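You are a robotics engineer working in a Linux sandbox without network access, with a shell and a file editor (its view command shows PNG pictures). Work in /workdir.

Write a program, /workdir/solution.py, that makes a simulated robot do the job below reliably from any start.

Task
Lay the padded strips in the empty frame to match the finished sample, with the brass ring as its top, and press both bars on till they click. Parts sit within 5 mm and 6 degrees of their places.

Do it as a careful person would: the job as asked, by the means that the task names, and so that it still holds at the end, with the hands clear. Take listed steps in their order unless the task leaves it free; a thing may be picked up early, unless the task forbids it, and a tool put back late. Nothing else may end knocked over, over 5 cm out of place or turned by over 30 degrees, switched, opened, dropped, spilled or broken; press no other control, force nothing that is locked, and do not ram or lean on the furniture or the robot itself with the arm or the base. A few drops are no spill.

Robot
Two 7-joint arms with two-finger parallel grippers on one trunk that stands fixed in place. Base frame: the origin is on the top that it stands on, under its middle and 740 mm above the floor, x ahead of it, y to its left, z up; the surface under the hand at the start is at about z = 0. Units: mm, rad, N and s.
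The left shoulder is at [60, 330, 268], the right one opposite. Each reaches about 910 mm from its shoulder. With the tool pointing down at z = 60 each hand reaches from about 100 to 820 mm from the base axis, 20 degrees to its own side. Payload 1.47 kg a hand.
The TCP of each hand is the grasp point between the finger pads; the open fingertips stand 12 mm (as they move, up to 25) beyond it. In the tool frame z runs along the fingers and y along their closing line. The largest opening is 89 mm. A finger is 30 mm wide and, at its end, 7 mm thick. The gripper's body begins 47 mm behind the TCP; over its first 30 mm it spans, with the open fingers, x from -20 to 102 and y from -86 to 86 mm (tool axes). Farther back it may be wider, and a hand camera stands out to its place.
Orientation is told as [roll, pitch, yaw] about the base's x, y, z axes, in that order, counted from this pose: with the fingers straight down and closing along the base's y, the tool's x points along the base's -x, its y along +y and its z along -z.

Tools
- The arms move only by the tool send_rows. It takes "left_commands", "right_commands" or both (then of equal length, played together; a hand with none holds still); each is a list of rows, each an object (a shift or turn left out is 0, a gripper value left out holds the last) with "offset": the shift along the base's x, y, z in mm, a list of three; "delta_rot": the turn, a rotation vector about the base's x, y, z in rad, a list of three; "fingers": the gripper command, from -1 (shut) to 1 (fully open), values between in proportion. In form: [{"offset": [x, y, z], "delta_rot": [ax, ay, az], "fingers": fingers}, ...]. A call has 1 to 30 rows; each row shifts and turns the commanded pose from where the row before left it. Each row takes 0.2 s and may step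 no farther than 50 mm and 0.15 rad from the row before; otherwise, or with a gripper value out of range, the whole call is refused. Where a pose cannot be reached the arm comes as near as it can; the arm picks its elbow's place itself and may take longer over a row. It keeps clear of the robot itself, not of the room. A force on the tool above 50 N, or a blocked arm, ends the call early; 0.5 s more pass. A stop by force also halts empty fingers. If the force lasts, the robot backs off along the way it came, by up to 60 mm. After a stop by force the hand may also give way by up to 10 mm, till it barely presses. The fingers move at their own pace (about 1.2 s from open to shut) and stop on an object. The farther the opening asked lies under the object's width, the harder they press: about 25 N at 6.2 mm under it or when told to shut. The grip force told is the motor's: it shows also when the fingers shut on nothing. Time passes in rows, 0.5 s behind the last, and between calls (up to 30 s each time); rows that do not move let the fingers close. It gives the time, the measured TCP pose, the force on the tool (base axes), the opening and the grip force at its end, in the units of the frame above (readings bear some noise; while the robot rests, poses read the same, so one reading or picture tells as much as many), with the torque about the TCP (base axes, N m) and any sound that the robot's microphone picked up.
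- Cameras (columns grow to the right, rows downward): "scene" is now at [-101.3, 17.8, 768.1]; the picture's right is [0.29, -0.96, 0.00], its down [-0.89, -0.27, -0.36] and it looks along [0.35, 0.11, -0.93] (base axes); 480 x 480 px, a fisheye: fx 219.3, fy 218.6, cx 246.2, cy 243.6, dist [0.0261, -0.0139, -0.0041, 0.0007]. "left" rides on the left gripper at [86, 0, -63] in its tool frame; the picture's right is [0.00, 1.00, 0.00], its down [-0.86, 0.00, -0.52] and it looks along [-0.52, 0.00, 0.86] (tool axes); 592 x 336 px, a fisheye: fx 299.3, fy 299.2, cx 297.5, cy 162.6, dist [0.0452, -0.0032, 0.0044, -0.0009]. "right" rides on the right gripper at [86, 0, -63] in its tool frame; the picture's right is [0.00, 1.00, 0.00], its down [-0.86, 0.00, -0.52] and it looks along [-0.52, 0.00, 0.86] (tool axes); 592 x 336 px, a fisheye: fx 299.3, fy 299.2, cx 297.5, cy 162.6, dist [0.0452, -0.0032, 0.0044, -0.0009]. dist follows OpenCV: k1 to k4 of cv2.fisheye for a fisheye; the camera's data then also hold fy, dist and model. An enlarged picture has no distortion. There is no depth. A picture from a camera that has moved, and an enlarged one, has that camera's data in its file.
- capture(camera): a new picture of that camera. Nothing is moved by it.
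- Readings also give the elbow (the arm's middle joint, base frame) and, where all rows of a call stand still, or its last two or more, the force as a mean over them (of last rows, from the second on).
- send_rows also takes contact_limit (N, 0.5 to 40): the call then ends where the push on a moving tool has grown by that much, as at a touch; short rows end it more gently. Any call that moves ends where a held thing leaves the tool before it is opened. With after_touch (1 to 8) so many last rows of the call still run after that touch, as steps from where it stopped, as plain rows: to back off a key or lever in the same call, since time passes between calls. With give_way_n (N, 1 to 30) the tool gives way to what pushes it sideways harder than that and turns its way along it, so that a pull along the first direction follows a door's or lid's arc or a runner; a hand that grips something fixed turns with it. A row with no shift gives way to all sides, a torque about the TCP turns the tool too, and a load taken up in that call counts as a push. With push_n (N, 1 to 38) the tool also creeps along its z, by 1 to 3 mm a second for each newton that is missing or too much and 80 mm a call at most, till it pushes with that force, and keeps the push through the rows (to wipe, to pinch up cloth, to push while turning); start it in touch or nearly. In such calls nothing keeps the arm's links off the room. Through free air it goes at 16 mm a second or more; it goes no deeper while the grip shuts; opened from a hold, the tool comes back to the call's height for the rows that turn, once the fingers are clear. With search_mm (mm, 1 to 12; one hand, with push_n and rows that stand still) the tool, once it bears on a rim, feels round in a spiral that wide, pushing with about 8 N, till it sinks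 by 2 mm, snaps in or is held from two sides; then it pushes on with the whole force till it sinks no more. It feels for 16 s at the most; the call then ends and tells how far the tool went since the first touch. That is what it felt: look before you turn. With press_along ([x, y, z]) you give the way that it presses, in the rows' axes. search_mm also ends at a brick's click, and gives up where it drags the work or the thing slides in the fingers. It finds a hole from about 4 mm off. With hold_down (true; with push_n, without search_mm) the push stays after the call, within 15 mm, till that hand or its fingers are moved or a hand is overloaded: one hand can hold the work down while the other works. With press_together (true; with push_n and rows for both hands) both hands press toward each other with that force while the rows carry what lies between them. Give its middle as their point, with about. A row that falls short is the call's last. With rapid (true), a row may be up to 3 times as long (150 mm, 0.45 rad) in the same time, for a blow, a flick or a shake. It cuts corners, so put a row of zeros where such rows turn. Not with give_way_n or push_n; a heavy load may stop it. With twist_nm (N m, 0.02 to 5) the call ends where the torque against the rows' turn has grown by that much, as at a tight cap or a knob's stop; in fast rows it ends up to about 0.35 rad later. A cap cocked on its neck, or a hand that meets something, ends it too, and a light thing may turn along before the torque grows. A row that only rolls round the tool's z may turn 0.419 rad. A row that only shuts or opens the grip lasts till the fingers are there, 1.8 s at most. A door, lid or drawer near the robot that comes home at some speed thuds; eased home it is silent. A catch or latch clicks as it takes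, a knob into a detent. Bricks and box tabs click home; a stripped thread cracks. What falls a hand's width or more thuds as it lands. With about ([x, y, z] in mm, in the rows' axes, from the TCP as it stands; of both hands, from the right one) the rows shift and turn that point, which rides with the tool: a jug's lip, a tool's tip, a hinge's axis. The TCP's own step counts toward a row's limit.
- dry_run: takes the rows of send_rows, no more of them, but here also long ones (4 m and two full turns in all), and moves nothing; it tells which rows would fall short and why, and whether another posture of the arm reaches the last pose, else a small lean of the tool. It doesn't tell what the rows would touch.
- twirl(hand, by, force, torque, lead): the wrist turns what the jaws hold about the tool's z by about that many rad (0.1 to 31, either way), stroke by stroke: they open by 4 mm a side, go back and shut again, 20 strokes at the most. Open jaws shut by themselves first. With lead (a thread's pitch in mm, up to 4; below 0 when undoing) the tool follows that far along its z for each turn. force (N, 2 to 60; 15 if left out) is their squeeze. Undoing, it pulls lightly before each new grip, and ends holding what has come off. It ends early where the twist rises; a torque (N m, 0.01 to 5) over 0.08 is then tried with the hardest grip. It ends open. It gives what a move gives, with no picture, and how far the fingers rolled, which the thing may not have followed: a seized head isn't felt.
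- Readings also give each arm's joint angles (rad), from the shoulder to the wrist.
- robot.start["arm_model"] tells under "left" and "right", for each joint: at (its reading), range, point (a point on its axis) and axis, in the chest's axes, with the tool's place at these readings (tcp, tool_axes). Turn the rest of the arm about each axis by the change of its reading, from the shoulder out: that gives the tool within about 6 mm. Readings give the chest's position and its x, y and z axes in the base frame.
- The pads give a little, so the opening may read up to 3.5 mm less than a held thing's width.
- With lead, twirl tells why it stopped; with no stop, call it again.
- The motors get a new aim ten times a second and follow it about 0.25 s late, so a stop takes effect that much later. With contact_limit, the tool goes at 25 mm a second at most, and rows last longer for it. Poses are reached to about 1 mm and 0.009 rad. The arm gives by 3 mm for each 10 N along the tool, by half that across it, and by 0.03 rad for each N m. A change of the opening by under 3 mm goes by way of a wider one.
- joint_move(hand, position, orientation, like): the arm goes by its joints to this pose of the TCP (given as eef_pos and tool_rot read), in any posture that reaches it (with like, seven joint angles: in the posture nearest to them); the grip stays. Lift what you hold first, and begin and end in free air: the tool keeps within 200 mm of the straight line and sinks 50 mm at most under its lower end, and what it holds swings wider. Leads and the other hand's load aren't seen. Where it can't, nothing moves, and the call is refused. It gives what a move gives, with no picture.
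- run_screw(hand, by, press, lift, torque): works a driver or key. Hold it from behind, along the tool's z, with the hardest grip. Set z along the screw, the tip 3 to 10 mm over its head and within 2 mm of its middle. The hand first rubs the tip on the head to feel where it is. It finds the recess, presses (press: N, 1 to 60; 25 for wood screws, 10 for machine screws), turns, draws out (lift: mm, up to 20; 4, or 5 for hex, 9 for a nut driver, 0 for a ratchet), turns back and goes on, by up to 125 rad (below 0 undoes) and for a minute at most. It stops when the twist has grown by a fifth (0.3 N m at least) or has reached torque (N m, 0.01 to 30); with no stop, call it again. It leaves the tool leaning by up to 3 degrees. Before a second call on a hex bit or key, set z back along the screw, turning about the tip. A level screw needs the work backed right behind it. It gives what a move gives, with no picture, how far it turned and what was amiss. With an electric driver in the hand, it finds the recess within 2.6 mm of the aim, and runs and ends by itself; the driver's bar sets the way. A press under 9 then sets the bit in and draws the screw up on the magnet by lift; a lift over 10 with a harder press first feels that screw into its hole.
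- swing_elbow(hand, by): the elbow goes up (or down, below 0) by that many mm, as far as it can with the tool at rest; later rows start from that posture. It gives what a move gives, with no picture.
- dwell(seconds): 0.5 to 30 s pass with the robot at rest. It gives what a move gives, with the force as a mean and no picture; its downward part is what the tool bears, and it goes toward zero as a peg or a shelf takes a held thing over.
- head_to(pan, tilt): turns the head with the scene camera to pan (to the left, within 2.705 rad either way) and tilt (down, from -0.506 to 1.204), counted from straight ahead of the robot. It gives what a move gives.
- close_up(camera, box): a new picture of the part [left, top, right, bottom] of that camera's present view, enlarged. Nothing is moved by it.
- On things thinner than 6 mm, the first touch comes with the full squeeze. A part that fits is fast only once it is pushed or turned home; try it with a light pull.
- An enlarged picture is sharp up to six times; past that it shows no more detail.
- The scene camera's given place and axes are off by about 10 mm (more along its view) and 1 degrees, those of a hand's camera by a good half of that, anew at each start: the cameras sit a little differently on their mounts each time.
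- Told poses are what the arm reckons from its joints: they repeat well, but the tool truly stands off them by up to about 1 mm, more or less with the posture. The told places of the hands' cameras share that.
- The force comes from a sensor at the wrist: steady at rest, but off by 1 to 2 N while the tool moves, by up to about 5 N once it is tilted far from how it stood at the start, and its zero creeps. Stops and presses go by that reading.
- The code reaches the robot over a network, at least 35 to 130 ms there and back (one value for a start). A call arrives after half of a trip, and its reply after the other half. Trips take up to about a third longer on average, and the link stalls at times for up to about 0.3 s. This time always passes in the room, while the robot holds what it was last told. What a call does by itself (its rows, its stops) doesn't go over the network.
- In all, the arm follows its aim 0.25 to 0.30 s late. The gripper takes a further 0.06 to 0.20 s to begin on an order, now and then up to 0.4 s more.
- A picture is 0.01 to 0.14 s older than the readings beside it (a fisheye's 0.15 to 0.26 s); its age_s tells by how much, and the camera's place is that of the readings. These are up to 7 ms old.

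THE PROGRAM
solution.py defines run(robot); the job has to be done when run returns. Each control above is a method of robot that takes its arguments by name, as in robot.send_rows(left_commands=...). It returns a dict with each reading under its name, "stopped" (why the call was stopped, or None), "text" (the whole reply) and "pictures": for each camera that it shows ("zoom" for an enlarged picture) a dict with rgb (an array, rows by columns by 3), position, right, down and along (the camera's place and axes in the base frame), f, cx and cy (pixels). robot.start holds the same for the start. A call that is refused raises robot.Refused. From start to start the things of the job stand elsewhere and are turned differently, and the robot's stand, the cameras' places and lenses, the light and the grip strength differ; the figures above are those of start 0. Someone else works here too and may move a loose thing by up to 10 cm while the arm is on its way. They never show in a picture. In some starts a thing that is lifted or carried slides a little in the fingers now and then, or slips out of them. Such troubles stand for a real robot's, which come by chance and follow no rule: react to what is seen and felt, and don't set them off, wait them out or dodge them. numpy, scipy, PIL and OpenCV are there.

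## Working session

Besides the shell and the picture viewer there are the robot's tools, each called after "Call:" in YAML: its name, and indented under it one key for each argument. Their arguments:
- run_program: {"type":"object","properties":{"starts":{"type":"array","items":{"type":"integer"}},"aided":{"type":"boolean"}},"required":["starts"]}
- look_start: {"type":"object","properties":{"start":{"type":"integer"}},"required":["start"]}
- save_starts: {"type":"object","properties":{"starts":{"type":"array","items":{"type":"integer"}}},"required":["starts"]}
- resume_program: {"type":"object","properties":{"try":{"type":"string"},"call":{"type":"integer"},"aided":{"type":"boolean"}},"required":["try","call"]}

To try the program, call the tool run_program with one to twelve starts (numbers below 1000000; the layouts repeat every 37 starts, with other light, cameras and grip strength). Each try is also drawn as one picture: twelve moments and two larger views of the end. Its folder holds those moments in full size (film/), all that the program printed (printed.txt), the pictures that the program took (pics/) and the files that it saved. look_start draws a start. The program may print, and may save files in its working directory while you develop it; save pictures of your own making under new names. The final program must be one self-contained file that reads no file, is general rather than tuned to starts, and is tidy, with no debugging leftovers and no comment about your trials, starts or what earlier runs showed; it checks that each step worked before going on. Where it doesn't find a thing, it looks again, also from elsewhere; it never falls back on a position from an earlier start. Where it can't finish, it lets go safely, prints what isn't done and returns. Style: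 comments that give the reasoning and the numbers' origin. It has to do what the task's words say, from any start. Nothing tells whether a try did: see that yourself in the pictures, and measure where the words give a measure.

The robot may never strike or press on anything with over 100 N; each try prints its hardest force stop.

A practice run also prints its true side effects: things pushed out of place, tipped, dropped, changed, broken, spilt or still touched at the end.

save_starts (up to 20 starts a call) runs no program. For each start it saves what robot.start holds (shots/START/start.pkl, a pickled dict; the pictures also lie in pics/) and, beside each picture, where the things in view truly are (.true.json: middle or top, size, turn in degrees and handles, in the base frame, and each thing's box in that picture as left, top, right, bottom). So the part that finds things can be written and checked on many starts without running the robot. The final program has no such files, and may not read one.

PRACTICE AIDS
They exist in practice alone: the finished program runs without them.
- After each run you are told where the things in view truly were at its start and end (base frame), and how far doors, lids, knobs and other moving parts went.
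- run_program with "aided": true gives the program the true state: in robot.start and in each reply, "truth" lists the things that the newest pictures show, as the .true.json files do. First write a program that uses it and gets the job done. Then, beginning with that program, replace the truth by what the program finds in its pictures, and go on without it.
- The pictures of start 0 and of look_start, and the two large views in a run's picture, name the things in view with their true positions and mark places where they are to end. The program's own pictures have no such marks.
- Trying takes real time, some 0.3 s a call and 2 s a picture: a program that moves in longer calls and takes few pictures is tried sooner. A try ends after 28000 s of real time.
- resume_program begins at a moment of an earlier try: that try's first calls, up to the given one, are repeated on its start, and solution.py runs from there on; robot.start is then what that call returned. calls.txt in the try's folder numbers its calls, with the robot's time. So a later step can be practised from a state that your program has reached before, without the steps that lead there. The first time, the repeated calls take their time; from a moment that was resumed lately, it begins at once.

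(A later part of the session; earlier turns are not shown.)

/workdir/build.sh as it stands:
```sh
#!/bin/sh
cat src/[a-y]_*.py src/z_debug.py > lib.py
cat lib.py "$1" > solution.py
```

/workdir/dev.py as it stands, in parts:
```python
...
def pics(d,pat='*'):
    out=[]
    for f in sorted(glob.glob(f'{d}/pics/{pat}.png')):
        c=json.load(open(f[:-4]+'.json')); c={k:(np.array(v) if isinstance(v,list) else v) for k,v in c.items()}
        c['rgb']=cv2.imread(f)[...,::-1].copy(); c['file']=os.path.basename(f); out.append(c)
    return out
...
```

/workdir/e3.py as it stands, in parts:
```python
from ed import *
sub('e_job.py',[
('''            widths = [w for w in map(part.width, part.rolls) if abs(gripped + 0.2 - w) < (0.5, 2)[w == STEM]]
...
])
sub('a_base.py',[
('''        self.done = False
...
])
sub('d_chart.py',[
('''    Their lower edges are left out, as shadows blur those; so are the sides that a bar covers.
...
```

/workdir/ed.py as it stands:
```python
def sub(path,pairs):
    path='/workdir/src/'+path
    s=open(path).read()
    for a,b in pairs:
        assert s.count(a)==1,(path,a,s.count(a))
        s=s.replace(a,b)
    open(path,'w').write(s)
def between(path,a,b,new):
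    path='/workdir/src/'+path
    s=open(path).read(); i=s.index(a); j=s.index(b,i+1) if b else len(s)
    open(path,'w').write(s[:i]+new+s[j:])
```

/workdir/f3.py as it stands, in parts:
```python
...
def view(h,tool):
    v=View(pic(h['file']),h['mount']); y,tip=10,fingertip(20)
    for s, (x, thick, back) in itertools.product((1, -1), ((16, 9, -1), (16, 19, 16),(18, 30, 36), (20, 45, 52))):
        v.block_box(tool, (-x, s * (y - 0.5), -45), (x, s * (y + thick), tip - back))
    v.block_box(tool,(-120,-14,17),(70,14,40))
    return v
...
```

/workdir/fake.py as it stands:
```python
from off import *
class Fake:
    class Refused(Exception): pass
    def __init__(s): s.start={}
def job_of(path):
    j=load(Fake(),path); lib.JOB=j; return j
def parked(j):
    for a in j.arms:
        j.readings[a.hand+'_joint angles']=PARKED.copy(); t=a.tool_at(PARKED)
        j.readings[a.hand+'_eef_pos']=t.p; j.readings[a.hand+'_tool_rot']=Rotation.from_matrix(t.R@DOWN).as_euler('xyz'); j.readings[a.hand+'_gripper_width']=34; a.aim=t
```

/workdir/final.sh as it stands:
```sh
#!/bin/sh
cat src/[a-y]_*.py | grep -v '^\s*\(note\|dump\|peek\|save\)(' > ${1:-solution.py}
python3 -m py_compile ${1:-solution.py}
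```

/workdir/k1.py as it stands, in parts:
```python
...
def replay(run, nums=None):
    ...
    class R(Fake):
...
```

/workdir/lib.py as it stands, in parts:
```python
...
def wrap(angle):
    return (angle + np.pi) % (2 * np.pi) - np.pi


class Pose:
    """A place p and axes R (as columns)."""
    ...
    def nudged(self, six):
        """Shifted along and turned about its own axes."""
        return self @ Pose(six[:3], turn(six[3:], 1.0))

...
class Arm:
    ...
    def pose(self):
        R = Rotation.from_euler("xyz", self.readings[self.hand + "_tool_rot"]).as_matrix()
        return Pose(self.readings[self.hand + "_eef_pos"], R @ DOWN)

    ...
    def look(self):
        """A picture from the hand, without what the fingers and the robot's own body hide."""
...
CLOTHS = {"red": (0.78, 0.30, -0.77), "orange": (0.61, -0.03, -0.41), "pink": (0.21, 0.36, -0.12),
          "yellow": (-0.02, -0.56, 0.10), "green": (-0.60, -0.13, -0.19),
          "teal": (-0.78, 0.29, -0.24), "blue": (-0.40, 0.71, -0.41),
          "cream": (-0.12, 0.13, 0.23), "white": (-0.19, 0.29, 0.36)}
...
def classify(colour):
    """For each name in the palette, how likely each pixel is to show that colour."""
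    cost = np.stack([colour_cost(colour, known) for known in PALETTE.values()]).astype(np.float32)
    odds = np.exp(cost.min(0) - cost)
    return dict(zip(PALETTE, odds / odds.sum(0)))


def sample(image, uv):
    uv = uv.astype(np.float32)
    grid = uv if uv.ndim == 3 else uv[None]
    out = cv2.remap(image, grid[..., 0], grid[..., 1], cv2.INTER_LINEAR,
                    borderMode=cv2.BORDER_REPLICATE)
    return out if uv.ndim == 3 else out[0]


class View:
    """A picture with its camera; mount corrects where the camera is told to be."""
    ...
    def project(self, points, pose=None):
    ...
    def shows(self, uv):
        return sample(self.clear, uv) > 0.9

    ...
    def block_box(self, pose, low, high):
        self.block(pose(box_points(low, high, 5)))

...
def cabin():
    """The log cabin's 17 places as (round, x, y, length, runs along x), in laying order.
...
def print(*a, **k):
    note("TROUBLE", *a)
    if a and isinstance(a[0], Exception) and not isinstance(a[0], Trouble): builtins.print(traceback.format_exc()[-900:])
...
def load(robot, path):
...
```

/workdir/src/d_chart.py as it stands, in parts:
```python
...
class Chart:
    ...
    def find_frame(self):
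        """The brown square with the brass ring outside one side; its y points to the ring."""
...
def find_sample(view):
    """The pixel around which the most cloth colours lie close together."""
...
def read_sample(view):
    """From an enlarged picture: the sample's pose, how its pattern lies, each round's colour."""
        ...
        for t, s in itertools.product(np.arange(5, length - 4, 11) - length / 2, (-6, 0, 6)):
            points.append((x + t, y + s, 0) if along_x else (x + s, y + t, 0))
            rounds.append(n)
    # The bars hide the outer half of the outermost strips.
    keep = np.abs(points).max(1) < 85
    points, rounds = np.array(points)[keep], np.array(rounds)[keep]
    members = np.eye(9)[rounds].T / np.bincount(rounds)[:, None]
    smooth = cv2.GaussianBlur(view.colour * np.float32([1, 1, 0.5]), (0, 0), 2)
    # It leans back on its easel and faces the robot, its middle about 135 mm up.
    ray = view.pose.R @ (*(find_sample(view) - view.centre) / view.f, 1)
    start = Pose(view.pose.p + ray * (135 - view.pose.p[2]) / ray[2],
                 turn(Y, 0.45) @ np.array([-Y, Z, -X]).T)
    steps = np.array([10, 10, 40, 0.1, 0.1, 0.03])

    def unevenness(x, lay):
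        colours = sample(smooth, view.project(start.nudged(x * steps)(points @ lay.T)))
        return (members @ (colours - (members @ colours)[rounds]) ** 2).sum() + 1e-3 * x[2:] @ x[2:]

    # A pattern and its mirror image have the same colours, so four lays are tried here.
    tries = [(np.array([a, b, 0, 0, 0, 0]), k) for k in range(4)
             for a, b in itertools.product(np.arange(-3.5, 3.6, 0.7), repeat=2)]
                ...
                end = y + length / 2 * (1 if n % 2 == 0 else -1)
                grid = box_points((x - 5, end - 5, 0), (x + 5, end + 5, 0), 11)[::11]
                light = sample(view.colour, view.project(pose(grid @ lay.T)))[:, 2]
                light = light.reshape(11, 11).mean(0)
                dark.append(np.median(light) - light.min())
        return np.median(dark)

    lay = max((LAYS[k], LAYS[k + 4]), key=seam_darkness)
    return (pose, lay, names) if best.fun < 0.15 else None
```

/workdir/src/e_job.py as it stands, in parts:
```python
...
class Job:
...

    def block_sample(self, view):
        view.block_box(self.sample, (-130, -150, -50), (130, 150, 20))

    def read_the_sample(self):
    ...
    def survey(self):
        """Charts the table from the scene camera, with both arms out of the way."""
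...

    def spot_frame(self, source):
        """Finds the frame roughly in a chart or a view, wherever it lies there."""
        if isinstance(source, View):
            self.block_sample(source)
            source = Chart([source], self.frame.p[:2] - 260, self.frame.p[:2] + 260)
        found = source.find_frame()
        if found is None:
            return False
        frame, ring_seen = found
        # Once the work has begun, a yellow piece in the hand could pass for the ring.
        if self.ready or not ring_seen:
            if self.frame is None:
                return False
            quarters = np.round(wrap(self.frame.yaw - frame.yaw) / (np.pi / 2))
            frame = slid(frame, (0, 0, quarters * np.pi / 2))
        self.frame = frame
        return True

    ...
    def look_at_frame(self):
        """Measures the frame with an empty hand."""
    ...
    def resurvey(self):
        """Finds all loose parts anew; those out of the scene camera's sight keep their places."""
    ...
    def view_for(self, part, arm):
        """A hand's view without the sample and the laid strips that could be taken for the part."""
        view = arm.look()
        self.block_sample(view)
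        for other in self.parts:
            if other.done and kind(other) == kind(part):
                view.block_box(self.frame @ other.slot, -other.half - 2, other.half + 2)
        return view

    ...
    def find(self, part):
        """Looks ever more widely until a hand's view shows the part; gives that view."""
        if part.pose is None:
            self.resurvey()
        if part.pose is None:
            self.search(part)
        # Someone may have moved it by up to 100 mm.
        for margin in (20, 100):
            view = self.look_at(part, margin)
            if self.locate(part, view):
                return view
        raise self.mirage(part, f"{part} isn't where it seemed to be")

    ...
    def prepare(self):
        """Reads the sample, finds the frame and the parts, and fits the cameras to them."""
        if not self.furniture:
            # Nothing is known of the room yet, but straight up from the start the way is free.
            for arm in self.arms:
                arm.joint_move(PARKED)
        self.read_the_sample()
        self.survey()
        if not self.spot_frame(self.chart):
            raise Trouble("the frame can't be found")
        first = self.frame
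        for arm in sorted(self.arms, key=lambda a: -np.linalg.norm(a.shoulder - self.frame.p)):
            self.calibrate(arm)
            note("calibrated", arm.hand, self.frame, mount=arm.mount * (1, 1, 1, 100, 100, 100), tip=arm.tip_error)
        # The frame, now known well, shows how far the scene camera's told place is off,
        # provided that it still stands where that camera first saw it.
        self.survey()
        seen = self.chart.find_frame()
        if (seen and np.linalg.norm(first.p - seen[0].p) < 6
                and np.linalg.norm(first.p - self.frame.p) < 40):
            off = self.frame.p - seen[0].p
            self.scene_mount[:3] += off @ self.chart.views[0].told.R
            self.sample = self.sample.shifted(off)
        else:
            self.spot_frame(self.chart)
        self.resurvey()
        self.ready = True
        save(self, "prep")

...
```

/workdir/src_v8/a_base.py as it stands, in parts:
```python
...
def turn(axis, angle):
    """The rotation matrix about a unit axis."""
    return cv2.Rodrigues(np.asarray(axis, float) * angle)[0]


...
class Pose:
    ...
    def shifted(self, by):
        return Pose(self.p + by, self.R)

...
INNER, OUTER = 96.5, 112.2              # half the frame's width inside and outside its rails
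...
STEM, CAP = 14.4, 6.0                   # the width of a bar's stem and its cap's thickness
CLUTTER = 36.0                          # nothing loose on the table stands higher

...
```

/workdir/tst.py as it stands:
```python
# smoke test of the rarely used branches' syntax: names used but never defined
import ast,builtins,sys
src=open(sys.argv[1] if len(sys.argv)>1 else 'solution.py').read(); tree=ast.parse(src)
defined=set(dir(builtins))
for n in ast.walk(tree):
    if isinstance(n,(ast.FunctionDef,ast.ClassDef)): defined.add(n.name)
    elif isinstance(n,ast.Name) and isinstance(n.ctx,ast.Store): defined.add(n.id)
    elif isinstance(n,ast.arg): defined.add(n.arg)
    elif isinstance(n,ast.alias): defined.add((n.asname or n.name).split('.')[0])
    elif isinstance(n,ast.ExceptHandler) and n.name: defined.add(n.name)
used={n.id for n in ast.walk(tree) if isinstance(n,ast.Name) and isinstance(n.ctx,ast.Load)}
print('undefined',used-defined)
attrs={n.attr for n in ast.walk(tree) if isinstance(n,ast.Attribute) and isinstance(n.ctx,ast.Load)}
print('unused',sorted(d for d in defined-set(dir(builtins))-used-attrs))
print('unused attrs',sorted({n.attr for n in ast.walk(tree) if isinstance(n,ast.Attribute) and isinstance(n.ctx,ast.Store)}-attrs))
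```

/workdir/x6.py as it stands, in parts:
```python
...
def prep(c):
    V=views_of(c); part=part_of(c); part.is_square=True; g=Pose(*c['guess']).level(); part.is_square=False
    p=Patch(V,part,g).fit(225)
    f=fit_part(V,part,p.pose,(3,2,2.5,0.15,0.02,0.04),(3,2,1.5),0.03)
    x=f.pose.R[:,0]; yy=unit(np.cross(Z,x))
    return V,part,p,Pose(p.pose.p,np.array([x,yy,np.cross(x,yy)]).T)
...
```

```bash
cd /workdir; cat off.py; cat src/z_debug.py; cat r1.py; ls runs/042_start111 | head -30
```

```text
from lib import *
from dev import *
import lib
CAM=Pose((86,0,-63),np.array([[0,1,0],[-0.857,0,-0.515],[-0.515,0,0.857]]).T)
def hv(run,n,w,st=None):
    st=st or pickle.load(open(f'{run}/prep.pkl','rb'))
    p=pics(run,'%03d_*'%n)[0]; h=0 if 'left' in p['file'] else 1
    v=View(p,st['arms'][h][0]); tool=v.told@CAM.inv(); y,tip=w/2,fingertip(w)
    for s, (x, thick, back) in itertools.product((1, -1), ((16, 9, -1), (16, 19, 16),(18, 30, 36), (20, 45, 52))):
        v.block_box(tool, (-x, s * (y - 0.5), -45), (x, s * (y + thick), tip - back))
    v.tool=tool
    return v
def draw(v,part,pose,like=False,size=400):
    P,A,I,O=silhouette(part,pose.inv()(v.pose.p)); L=own_colours(v,part,pose)
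    m=Edges(v,L,pose,P,A,I,max(2,1.5*v.pixels_per_mm(pose.p)))
    im=v.rgb.astype(np.uint8) if not like else np.dstack([L*255]*3).astype(np.uint8)
    uv=v.project(pose(O)); lo=np.maximum(uv.min(0)-20,0).astype(int); hi=np.minimum(uv.max(0)+20,im.shape[1::-1]).astype(int)
    if (hi-lo).min()<5: return np.zeros((10,10,3),np.uint8)
    k=size/(hi-lo).max(); im=cv2.resize(im[lo[1]:hi[1],lo[0]:hi[0]],None,fx=k,fy=k,interpolation=cv2.INTER_CUBIC)
    f=lambda u:tuple(((u-lo+0.5)*k).astype(int).tolist())
    for u in v.project(pose(P)): cv2.circle(im,f(u),1,(255,0,0),-1)
    for u in m.found: cv2.circle(im,f(u),1,(0,255,0),-1)
    return im
print=builtins.print

import time, pickle, os
T0 = time.time()
JOB = None
def fmt(v):
    if isinstance(v, Pose):
        R = v.R @ DOWN if v.R[2, 2] < -0.3 else v.R
        return "<%s|%s>" % (" ".join("%.1f" % x for x in v.p), " ".join("%.3f" % x for x in Rotation.from_matrix(R).as_euler("xyz")))
    if isinstance(v, np.ndarray): return "[%s]" % " ".join("%.4g" % round(x, 3 if np.abs(v).max() < 0.2 else 1) for x in v.ravel())
    if isinstance(v, (float, np.floating)): return "%.2f" % v
    return str(v)
import builtins, traceback
def print(*a, **k):
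    note("TROUBLE", *a)
    if a and isinstance(a[0], Exception) and not isinstance(a[0], Trouble): builtins.print(traceback.format_exc()[-900:])
def note(*a, **k):
    builtins.print("%4.0f" % (JOB.readings["time"] if JOB else 0), "#%d" % CALLS[0], *map(fmt, a), *("%s=%s" % (n, fmt(v)) for n, v in k.items()), flush=True)
CALLS = [0]
class Spy:
    def __init__(s, robot): s._r = robot; s.start = robot.start; s.Refused = robot.Refused
    def __getattr__(s, name):
        f = getattr(s._r, name)
        def g(**k):
            CALLS[0] += 1
            r = f(**k)
            if name in ('capture', 'close_up'):
                TRUTH['n'] = TRUTH.get('n', 2) + 1
                if 'truth' in r: TRUTH['t'] = r['truth']
            extra = [l for l in r['text'].split('\n') if not (l.startswith(('left_', 'right_', 'chest', 'head', 'time')) or 'joints allow' in l or l.startswith('stops so far'))]
            extra = [e for e in extra if 'changed by as much' not in e]
            if name in ('send_rows', 'joint_move') and extra: note('   ', name, [e[:18] if 'changed by as much' in e else e[:150] for e in extra])
            return r
        return g
def save(job, name):
    r = job.robot; job.robot = None
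    for a in job.arms: a.robot = None
    ch = job.chart; v = ch.views; ch.views = []; like = ch.like; ch.like = {'wood': like['wood']}
    pts = ch.points; ch.points = pts.astype(np.float32)
    def plain(o):
        if isinstance(o, Pose): return ('Pose', o.p, o.R)
        if isinstance(o, (list, tuple)): return type(o)(plain(x) for x in o)
        return o
    st = dict(frame=plain(job.frame), sample=plain(job.sample), lay=job.lay, furniture=plain(job.furniture), scene_mount=job.scene_mount,
              parts=[(p.colour, p.size, plain(p.slot), plain(p.pose), p.done) for p in job.parts],
              arms=[(a.mount, a.tip_error, plain(a.aim)) for a in job.arms], call=CALLS[0],
              start={k: v for k, v in r.start.items() if k != 'pictures'}, wood=(like['wood'] * 255).astype(np.uint8), tray=(like['tray'] * 255).astype(np.uint8), seen=ch.seen)
    pickle.dump(st, open(name + '.pkl', 'wb'))
    ch.views = v; ch.like = like; ch.points = pts
    job.robot = r
    for a in job.arms: a.robot = r
def load(robot, path):
    st = pickle.load(open(path, 'rb'))
    def rich(o):
        if isinstance(o, tuple) and len(o) == 3 and isinstance(o[0], str): return Pose(o[1], o[2])
        if isinstance(o, (list, tuple)): return type(o)(rich(x) for x in o)
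        return o
    now = robot.start; robot.start = {**st['start'], **{k: v for k, v in now.items() if k != 'arm_model'}}
    job = Job(robot); job.frame = rich(st['frame']); job.sample = rich(st['sample']); job.lay = st['lay']; job.furniture[:] = rich(st['furniture']); job.scene_mount = st['scene_mount']
    for c, size, slot, pose, done in st['parts']:
        p = Part(c, BAR if c == 'brown' else size, rich(slot)); p.pose = rich(pose); p.done = done; job.parts.append(p)
        if p.is_bar: p.slot = Pose((0, np.sign(p.slot.p[1]) * PEG_ACROSS, RAIL + BAR[2] / 2))
    for a, (m, t, aim) in zip(job.arms, st['arms']): a.mount, a.tip_error, a.aim = m, t, rich(aim)
    ch = Chart.__new__(Chart); xs, ys = np.arange(-40, 820, 2.5), np.arange(-1020, 1020, 2.5)
    ch.points = np.stack([*np.meshgrid(xs, ys, indexing='ij'), np.full((len(xs), len(ys)), 16.)], -1); ch.like = {k: st.get(k, 0 * st['wood']) / np.float32(255) for k in ('wood', 'tray')}; ch.seen = st['seen']; ch.views = []
    job.ready = True; job.chart = ch; CALLS[0] = st['call']
    return job
TRUTH = {}
def true_of(part, pose):
    T = [t for t in TRUTH.get('t', []) if abs(t['size'][0] - part.size[0]) < 3 or part.is_bar]
    if not T: return None
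    t = min(T, key=lambda t: np.linalg.norm(t['centre'] - pose.p))
    return "%s,%s,%s" % (t['centre'], t['yaw'], t['tilt'])
ND = [0]
def dump(kind, views, part, guess, **k):
    ND[0] += 1
    pickle.dump(dict(kind=kind, views=[(v.call, v.pose.p, v.pose.R, np.packbits(v.clear > 0)) for v in views], colour=part and part.colour, size=part and part.size, guess=(guess.p, guess.R),
                     truth=TRUTH.get('t'), **{n: (v.p, v.R) if isinstance(v, Pose) else v for n, v in k.items()}), open('d%03d_%s.pkl' % (CALLS[0], kind), 'wb'))
_vi = View.__init__
def _init(s, picture, *a):
    _vi(s, picture, *a); s.call = TRUTH.get('n')
View.__init__ = _init

def peek(arm, part):
    if 'truth' in arm.robot.start:
        arm.robot.capture(camera=arm.hand)
        note('peek', arm.pose, arm.opening, arm.force, true_of(part, arm.pose))


def run(robot):
    global JOB
    job = JOB = Job(Spy(robot))
    job.work()
    job.leave()
    note("END", *job.left_over(), real=time.time() - T0)
    builtins.print('\n' * 3000)
calls.txt
d075_fit.pkl
d095_fit.pkl
d105_hand.pkl
d124_fit.pkl
d135_hand.pkl
d157_fit.pkl
d164_hand.pkl
d185_fit.pkl
d193_hand.pkl
d208_fit.pkl
d219_hand.pkl
d236_fit.pkl
d247_hand.pkl
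d265_fit.pkl
d273_hand.pkl
d293_fit.pkl
d309_fit.pkl
d317_hand.pkl
d334_fit.pkl
d342_hand.pkl
d359_fit.pkl
d376_fit.pkl
d385_hand.pkl
d402_fit.pkl
d410_hand.pkl
d425_fit.pkl
d442_fit.pkl
d450_hand.pkl
d466_fit.pkl
```

```bash
cd /workdir; cat > m2.py <<'EOF'
from fake import *
import glob
for f in sorted(glob.glob('runs/0[34]*_start*/prep.pkl')):
    st=pickle.load(open(f,'rb'))
    S=Pose(*st['sample'][1:]); F=Pose(*st['frame'][1:])
    print(f[5:-9].ljust(14),'sample-frame',(S.p-F.p).round(),'yaw %.3f lean %.3f roll %.3f'%(np.arctan2(*S.R[1::-1,0])+np.pi/2,np.arcsin(S.R[2,2]),np.arcsin(S.R[2,0])),'frameyaw %.3f'%(F.yaw+np.pi/2),'mount',np.linalg.norm(st['scene_mount'][:3]).round())
EOF
OMP_NUM_THREADS=1 python3 m2.py
```

```text
030_start45    sample-frame [271.   7. 140.] yaw -0.006 lean 0.512 roll -0.006 frameyaw 0.007 mount 6.0
030_start48    sample-frame [264.  42. 134.] yaw 0.008 lean 0.470 roll -0.007 frameyaw 0.045 mount 0.0
030_start53    sample-frame [266. -27. 133.] yaw 0.026 lean 0.455 roll 0.008 frameyaw -0.001 mount 14.0
030_start60    sample-frame [258. -19. 135.] yaw 0.032 lean 0.450 roll 0.013 frameyaw -0.067 mount 23.0
031_start53    sample-frame [248.  -5. 133.] yaw 0.018 lean 0.455 roll 0.016 frameyaw -0.000 mount 0.0
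031_start60    sample-frame [258. -19. 135.] yaw 0.031 lean 0.450 roll 0.015 frameyaw -0.070 mount 23.0
032_start53    sample-frame [266. -27. 133.] yaw 0.018 lean 0.455 roll 0.016 frameyaw 0.000 mount 14.0
032_start60    sample-frame [259. -18. 134.] yaw 0.034 lean 0.451 roll 0.013 frameyaw -0.068 mount 23.0
033_start53    sample-frame [265. -27. 134.] yaw 0.012 lean 0.453 roll 0.019 frameyaw -0.006 mount 14.0
033_start60    sample-frame [259. -19. 134.] yaw 0.036 lean 0.454 roll 0.012 frameyaw -0.066 mount 23.0
034_start53    sample-frame [266. -27. 133.] yaw 0.018 lean 0.455 roll 0.016 frameyaw -0.005 mount 14.0
034_start60    sample-frame [258. -19. 135.] yaw 0.034 lean 0.450 roll 0.013 frameyaw -0.067 mount 23.0
035_start61    sample-frame [261.  -3. 121.] yaw 0.071 lean 0.481 roll 0.008 frameyaw 0.043 mount 17.0
035_start68    sample-frame [262.   6. 132.] yaw -0.017 lean 0.444 roll 0.030 frameyaw 0.010 mount 27.0
035_start73    sample-frame [245. -48. 141.] yaw 0.048 lean 0.486 roll -0.006 frameyaw -0.000 mount 0.0
035_start82    sample-frame [275.   9. 128.] yaw -0.014 lean 0.489 roll -0.018 frameyaw 0.013 mount 4.0
036_start56    sample-frame [324.  45. 127.] yaw 0.100 lean 0.463 roll -0.020 frameyaw -0.000 mount 0.0
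036_start58    sample-frame [264.   3. 127.] yaw -0.059 lean 0.472 roll 0.014 frameyaw -0.059 mount 2.0
036_start73    sample-frame [263. -20. 140.] yaw 0.046 lean 0.493 roll -0.003 frameyaw -0.004 mount 9.0
036_start82    sample-frame [269.   5. 133.] yaw -0.031 lean 0.467 roll -0.009 frameyaw 0.017 mount 6.0
038_start102   sample-frame [245.   4. 139.] yaw -0.027 lean 0.533 roll 0.026 frameyaw -0.002 mount 14.0
038_start104   sample-frame [248.  -8. 128.] yaw 0.049 lean 0.460 roll -0.015 frameyaw 0.050 mount 9.0
038_start107   sample-frame [244.  -2. 129.] yaw -0.013 lean 0.458 roll 0.006 frameyaw 0.049 mount 20.0
038_start108   sample-frame [245.  -7. 127.] yaw -0.039 lean 0.439 roll -0.011 frameyaw 0.006 mount 13.0
038_start109   sample-frame [277.   7. 113.] yaw 0.017 lean 0.427 roll -0.011 frameyaw 0.005 mount 27.0
038_start79    sample-frame [255.  13. 133.] yaw -0.023 lean 0.420 roll 0.016 frameyaw 0.013 mount 9.0
038_start81    sample-frame [321.  -0. 128.] yaw 0.027 lean 0.460 roll -0.001 frameyaw -0.000 mount 0.0
038_start99    sample-frame [260.   8. 134.] yaw -0.044 lean 0.465 roll 0.014 frameyaw -0.002 mount 13.0
042_start111   sample-frame [260.  23. 138.] yaw -0.043 lean 0.466 roll 0.011 frameyaw -0.005 mount 17.0
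042_start113   sample-frame [268.  29. 128.] yaw 0.014 lean 0.469 roll -0.009 frameyaw -0.003 mount 15.0
042_start117   sample-frame [246. -10. 126.] yaw 0.071 lean 0.471 roll -0.006 frameyaw 0.007 mount 12.0
042_start120   sample-frame [265. -19. 157.] yaw -0.041 lean 0.468 roll 0.000 frameyaw -0.071 mount 15.0
042_start126   sample-frame [276. -25. 109.] yaw -0.038 lean 0.492 roll -0.003 frameyaw -0.000 mount 0.0
042_start129   sample-frame [282.  30. 139.] yaw -0.041 lean 0.510 roll 0.039 frameyaw 0.045 mount 0.0
042_start133   sample-frame [295. -25. 128.] yaw -0.039 lean 0.482 roll 0.006 frameyaw 0.045 mount 0.0
042_start137   sample-frame [253. -16. 134.] yaw -0.023 lean 0.485 roll 0.009 frameyaw 0.006 mount 13.0
042_start138   sample-frame [267. -47. 135.] yaw 0.002 lean 0.472 roll -0.001 frameyaw -0.086 mount 0.0
042_start140   sample-frame [286. -36. 107.] yaw 0.010 lean 0.485 roll -0.017 frameyaw -0.000 mount 21.0
042_start143   sample-frame [240. -35. 132.] yaw 0.000 lean 0.423 roll 0.026 frameyaw 0.020 mount 19.0
```

```bash
cd /workdir; cat > m3.py <<'EOF'
# the sample's pose from calibrated hand views, against the scene camera's estimates
from k1 import *
import glob
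pts,rounds=[],[]
for n,x,y,length,ax in cabin():
    for t,s in itertools.product(np.arange(4,length-3,6)-length/2,(-7,0,7)):
        pts.append((x+t,y+s,0) if ax else (x+s,y+t,0)); rounds.append(n)
keep=np.abs(pts).max(1)<88; pts=np.array(pts)[keep]; rounds=np.array(rounds)[keep]
for f in sorted(glob.glob('runs/0[34][82]_start*/prep.pkl')):
    run=f[5:-9]
    if run.startswith('032'): continue
    st=pickle.load(open(f,'rb')); S=Pose(*st['sample'][1:]); lay=st['lay']
    cols={}
    for (c,size,slot,pose,done),(n,*_) in zip(st['parts'],cabin()): cols[n]=c
    j=replay(run); S0=j.sample; eye=j.chart.views[0].pose.p
    off=S.p-S0.p
    P=[p for p in pics('runs/'+run,'0[0-6]*') if ('left' in p['file'] or 'right' in p['file']) and not os.path.basename(p['file']).startswith('000')]
    V=[]
    for p in P:
        h=0 if 'left' in p['file'] else 1
        v=View(p,st['arms'][h][0]); L=classify(v.colour); v.L={c:cv2.GaussianBlur(L[c]+(L['cream'] if c=='white' else L['white'] if c=='cream' else 0),(0,0),2) for c in CLOTHS}; V.append(v)
    def cost(x):
        T=S.nudged(x*[10,10,10,.03,.03,.03]); W=T(pts@lay.T); tot=0
        for v in V:
            if (v.pose.p-T.p)@T.R[:,2]<40: continue
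            uv=v.project(W); ok=v.shows(uv)
            for n in range(9):
                m=ok&(rounds==n)
                if m.any(): tot+=(sample(v.L[cols[n]],uv[m])-0.3).sum()
        return -tot
    best=min((minimize(cost,np.array(x0+[0,0,0.]),method='Powell',options=dict(xtol=.02,ftol=1e-3)) for x0 in ([0,0,0],[2,0,0],[-2,0,0],[0,2,1],[0,-2,-1])),key=lambda r:r.fun)
    T=S.nudged(best.x*[10,10,10,.03,.03,.03])
    N=eye+(S0.p-eye)*(eye[2]-132)/(eye[2]-S0.p[2])+off
    print(run.ljust(13),'hand',T.p.round(),'lean %.2f'%np.arcsin(T.R[2,2]),'fun %.0f'%best.fun,'old err',(S.p-T.p).round(),'new err',(N-T.p).round(),'off',off.round(),'dyaw %.3f'%wrap(np.arctan2(*S.R[1::-1,0])-np.arctan2(*T.R[1::-1,0])),flush=True)
EOF
time OMP_NUM_THREADS=1 python3 m3.py
```

```text
038_start102  hand [ 594. -170.  125.] lean 0.52 fun -1013 old err [ 1.  3. 15.] new err [9. 1. 7.] off [-10.  10.   0.] dyaw -0.044
038_start104  hand [616. -77. 126.] lean 0.49 fun -988 old err [-2. -3.  2.] new err [-6. -3.  6.] off [ 9. -0.  0.] dyaw 0.012
038_start107  hand [ 598. -170.  126.] lean 0.45 fun -991 old err [4. 1. 3.] new err [1. 2. 6.] off [-12.  16.   0.] dyaw -0.050
038_start108  hand [ 598. -279.  128.] lean 0.46 fun -648 old err [-2.  1. -0.] new err [-7.  3.  4.] off [11.  7.  0.] dyaw 0.039
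038_start109  hand [ 610. -154.  127.] lean 0.48 fun -798 old err [  8.  -6. -14.] new err [-12.  -2.   5.] off [  6. -26.   0.] dyaw -0.014
038_start79   hand [617. 231. 125.] lean 0.49 fun -1131 old err [-6.  5.  7.] new err [-5.  6.  7.] off [ 9. -2.  0.] dyaw -0.026
038_start81   hand [ 605. -281.  125.] lean 0.50 fun -616 old err [-12.  -9.   3.] new err [-16.  -8.   7.] off [0. 0. 0.] dyaw -0.009
038_start99   hand [565. 188. 127.] lean 0.48 fun -1227 old err [-4. -2.  8.] new err [-1. -1.  5.] off [ 6. 12.  0.] dyaw -0.011
042_start111  hand [609. 252. 126.] lean 0.50 fun -1195 old err [-9. -3. 12.] new err [-3. -1.  6.] off [15. -9.  0.] dyaw -0.026
042_start113  hand [ 621. -146.  125.] lean 0.49 fun -628 old err [-2.  4.  3.] new err [-6.  5.  7.] off [15. -3.  0.] dyaw 0.024
042_start117  hand [ 612. -177.  126.] lean 0.48 fun -863 old err [ 1. -3.  0.] new err [-5. -2.  6.] off [9. 7. 0.] dyaw -0.007
042_start120  hand [ 609. -189.  127.] lean 0.51 fun -697 old err [-13.  -0.  31.] new err [16. -9.  5.] off [-3. 15.  0.] dyaw 0.007
042_start126  hand [591. 167. 125.] lean 0.49 fun -1265 old err [ -2.   1. -16.] new err [-25.  -5.   7.] off [0. 0. 0.] dyaw -0.017
042_start129  hand [ 619. -271.  126.] lean 0.50 fun -525 old err [  8. -27.  14.] new err [ 16. -31.   6.] off [0. 0. 0.] dyaw -0.046
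042_start133  hand [ 607. -196.  126.] lean 0.46 fun -841 old err [-7.  1.  3.] new err [-11.   2.   6.] off [0. 0. 0.] dyaw 0.011
042_start137  hand [607. 121. 126.] lean 0.50 fun -1250 old err [-4. -7.  8.] new err [-2. -7.  6.] off [ 3. 13.  0.] dyaw -0.008
042_start138  hand [ 608. -301.  126.] lean 0.45 fun -694 old err [ 3. 14.  8.] new err [ 6. 13.  6.] off [0. 0. 0.] dyaw -0.006
042_start140  hand [ 614. -183.  126.] lean 0.47 fun -881 old err [ 16.  -8. -19.] new err [-11.  -1.   6.] off [ 17. -13.   0.] dyaw 0.004
042_start143  hand [615. 199. 126.] lean 0.48 fun -844 old err [-8. -0.  6.] new err [-8. -0.  6.] off [17.  7.  0.] dyaw -0.031
real	1m18.302s
user	1m15.760s
sys	0m1.193s
```

```bash
cd /workdir; cat > m4.py <<'EOF'
# read_sample on all runs: colours, lay, cost
from fake import *
import glob,sys
seen=set(); out={}
for run in sorted(glob.glob('runs/0[2-9]*_start*'))[::-1]:
    s=run.split('start')[1]
    fs=sorted(os.path.basename(f) for f in glob.glob(f'{run}/pics/*.json'))
    fs=[f for f in fs if not f.startswith('000')][:5]
    if s in seen or [f[4:8] for f in fs]!=['scen']+['zoom']*4 or int(fs[0][:3])>12: continue
    seen.add(s)
    p=pics(run,fs[1][:-5]+'*')[0]
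    r=read_sample(View(p))
    print(run[5:], None if r is None else (r[1].ravel()[[0,1,3,4]].astype(int).tolist(),' '.join(c[:3] for c in r[2])), flush=True)
EOF
OMP_NUM_THREADS=1 python3 m4.py > /tmp/old.txt
cat > /tmp/e.py <<'EOF'
from ed import *
sub('a_base.py',[('''CLUTTER = 36.0 ''','''EASEL, LEAN = 126.0, 0.49               # how high the sample's middle is; how far it leans back
CLUTTER = 36.0 ''')])
sub('d_chart.py',[('''    # It leans back on its easel and faces the robot, its middle about 135 mm up.
    ray = view.pose.R @ (*(find_sample(view) - view.centre) / view.f, 1)
    start = Pose(view.pose.p + ray * (135 - view.pose.p[2]) / ray[2],
                 turn(Y, 0.45) @ np.array([-Y, Z, -X]).T)
''','''
    def on_easel(ray):
        return view.pose.p + ray * (EASEL - view.pose.p[2]) / ray[2]

    # It leans back and faces the robot.
    start = Pose(on_easel(view.pose.R @ (*(find_sample(view) - view.centre) / view.f, 1)),
                 turn(Y, LEAN) @ np.array([-Y, Z, -X]).T)
'''),
('''    return (pose, lay, names) if best.fun < 0.15 else None''',
'''    # Its known height tells its distance better than its size in the picture does.
    return (Pose(on_easel(pose.p - view.pose.p), pose.R), lay, names) if best.fun < 0.15 else None''')])
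sub('e_job.py',[('''    def block_sample(self, view):
        view.block_box(self.sample, (-130, -150, -50), (130, 150, 20))
''','''    def block_sample(self, view, margin=18):
        view.block_box(self.sample, (-OUTER - margin, -150, -50), (OUTER + margin, 150, 20))
'''),
('''        view = arm.look()
        self.block_sample(view)
        for other''','''        view = arm.look()
        # The margin round the sample could itself hide a part that lies close beside it.
        self.block_sample(view, 18 - 9 * min(part.doubts, 2))
        for other'''),
('''        first = self.frame
        for arm in sorted''','''        for arm in sorted'''),
])
between('e_job.py','''        # The frame, now known well, shows how far''','''        self.resurvey()
        self.ready = True''','''        self.calibrate_scene()
''')
sub('e_job.py',[('''    def spot_frame(self, source):''','''    def calibrate_scene(self):
        """The frame as a hand has measured it shows how far off the scene camera's told place is."""
        for _ in range(3):
            before = self.chart.find_frame()
            self.survey()
            after = self.chart.find_frame()
            # The hand's look lies between the two; if they agree, nobody has moved the frame.
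            if before and after and np.linalg.norm(before[0].p - after[0].p) < 6:
                off = self.frame.p - after[0].p
                # 10 mm and a degree at the camera make about 20 mm on the table.
                if np.linalg.norm(off) < 80:
                    self.scene_mount[:3] += off @ self.chart.views[0].told.R
                    self.sample = self.sample.shifted(off)
                    return
            self.look_at_frame()

    def spot_frame(self, source):''')])
EOF
PYTHONPATH=. python3 /tmp/e.py; sed -n '/def prepare/,/def step/p' src/e_job.py; ./build.sh r1.py;  OMP_NUM_THREADS=1 python3 m4.py > /tmp/new.txt; diff /tmp/old.txt /tmp/new.txt; wc -l /tmp/new.txt; cut -d' ' -f2- /tmp/new.txt | sort | uniq -c
```

```text
    def prepare(self):
        """Reads the sample, finds the frame and the parts, and fits the cameras to them."""
        if not self.furniture:
            # Nothing is known of the room yet, but straight up from the start the way is free.
            for arm in self.arms:
                arm.joint_move(PARKED)
        self.read_the_sample()
        self.survey()
        if not self.spot_frame(self.chart):
            raise Trouble("the frame can't be found")
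        for arm in sorted(self.arms, key=lambda a: -np.linalg.norm(a.shoulder - self.frame.p)):
            self.calibrate(arm)
            note("calibrated", arm.hand, self.frame, mount=arm.mount * (1, 1, 1, 100, 100, 100), tip=arm.tip_error)
        self.calibrate_scene()
        self.resurvey()
        self.ready = True
        save(self, "prep")

    def step(self):
57 /tmp/new.txt
     57 ([1, 0, 0, 1], 'red yel gre cre ora pin blu whi tea')
```

```bash
cd /workdir; ./final.sh /tmp/final.py; python3 tst.py /tmp/final.py; awk 'length>100' /tmp/final.py; ./build.sh r1.py
```

```text
undefined set()
unused ['_', '__call__', '__init__', '__matmul__', '__str__', 'run']
unused attrs []
        """The frame as a hand has measured it shows how far off the scene camera's told place is."""
```

```bash
cd /workdir; sed -i "s/\"\"\"The frame as a hand has measured it shows how far off the scene camera's told place is.\"\"\"/\"\"\"The frame, measured by a hand, shows how far off the scene camera's told place is.\"\"\"/" src/e_job.py; ./build.sh r1.py; grep -n "measured by a hand" solution.py
```

```text
1572:        """The frame, measured by a hand, shows how far off the scene camera's told place is."""
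```

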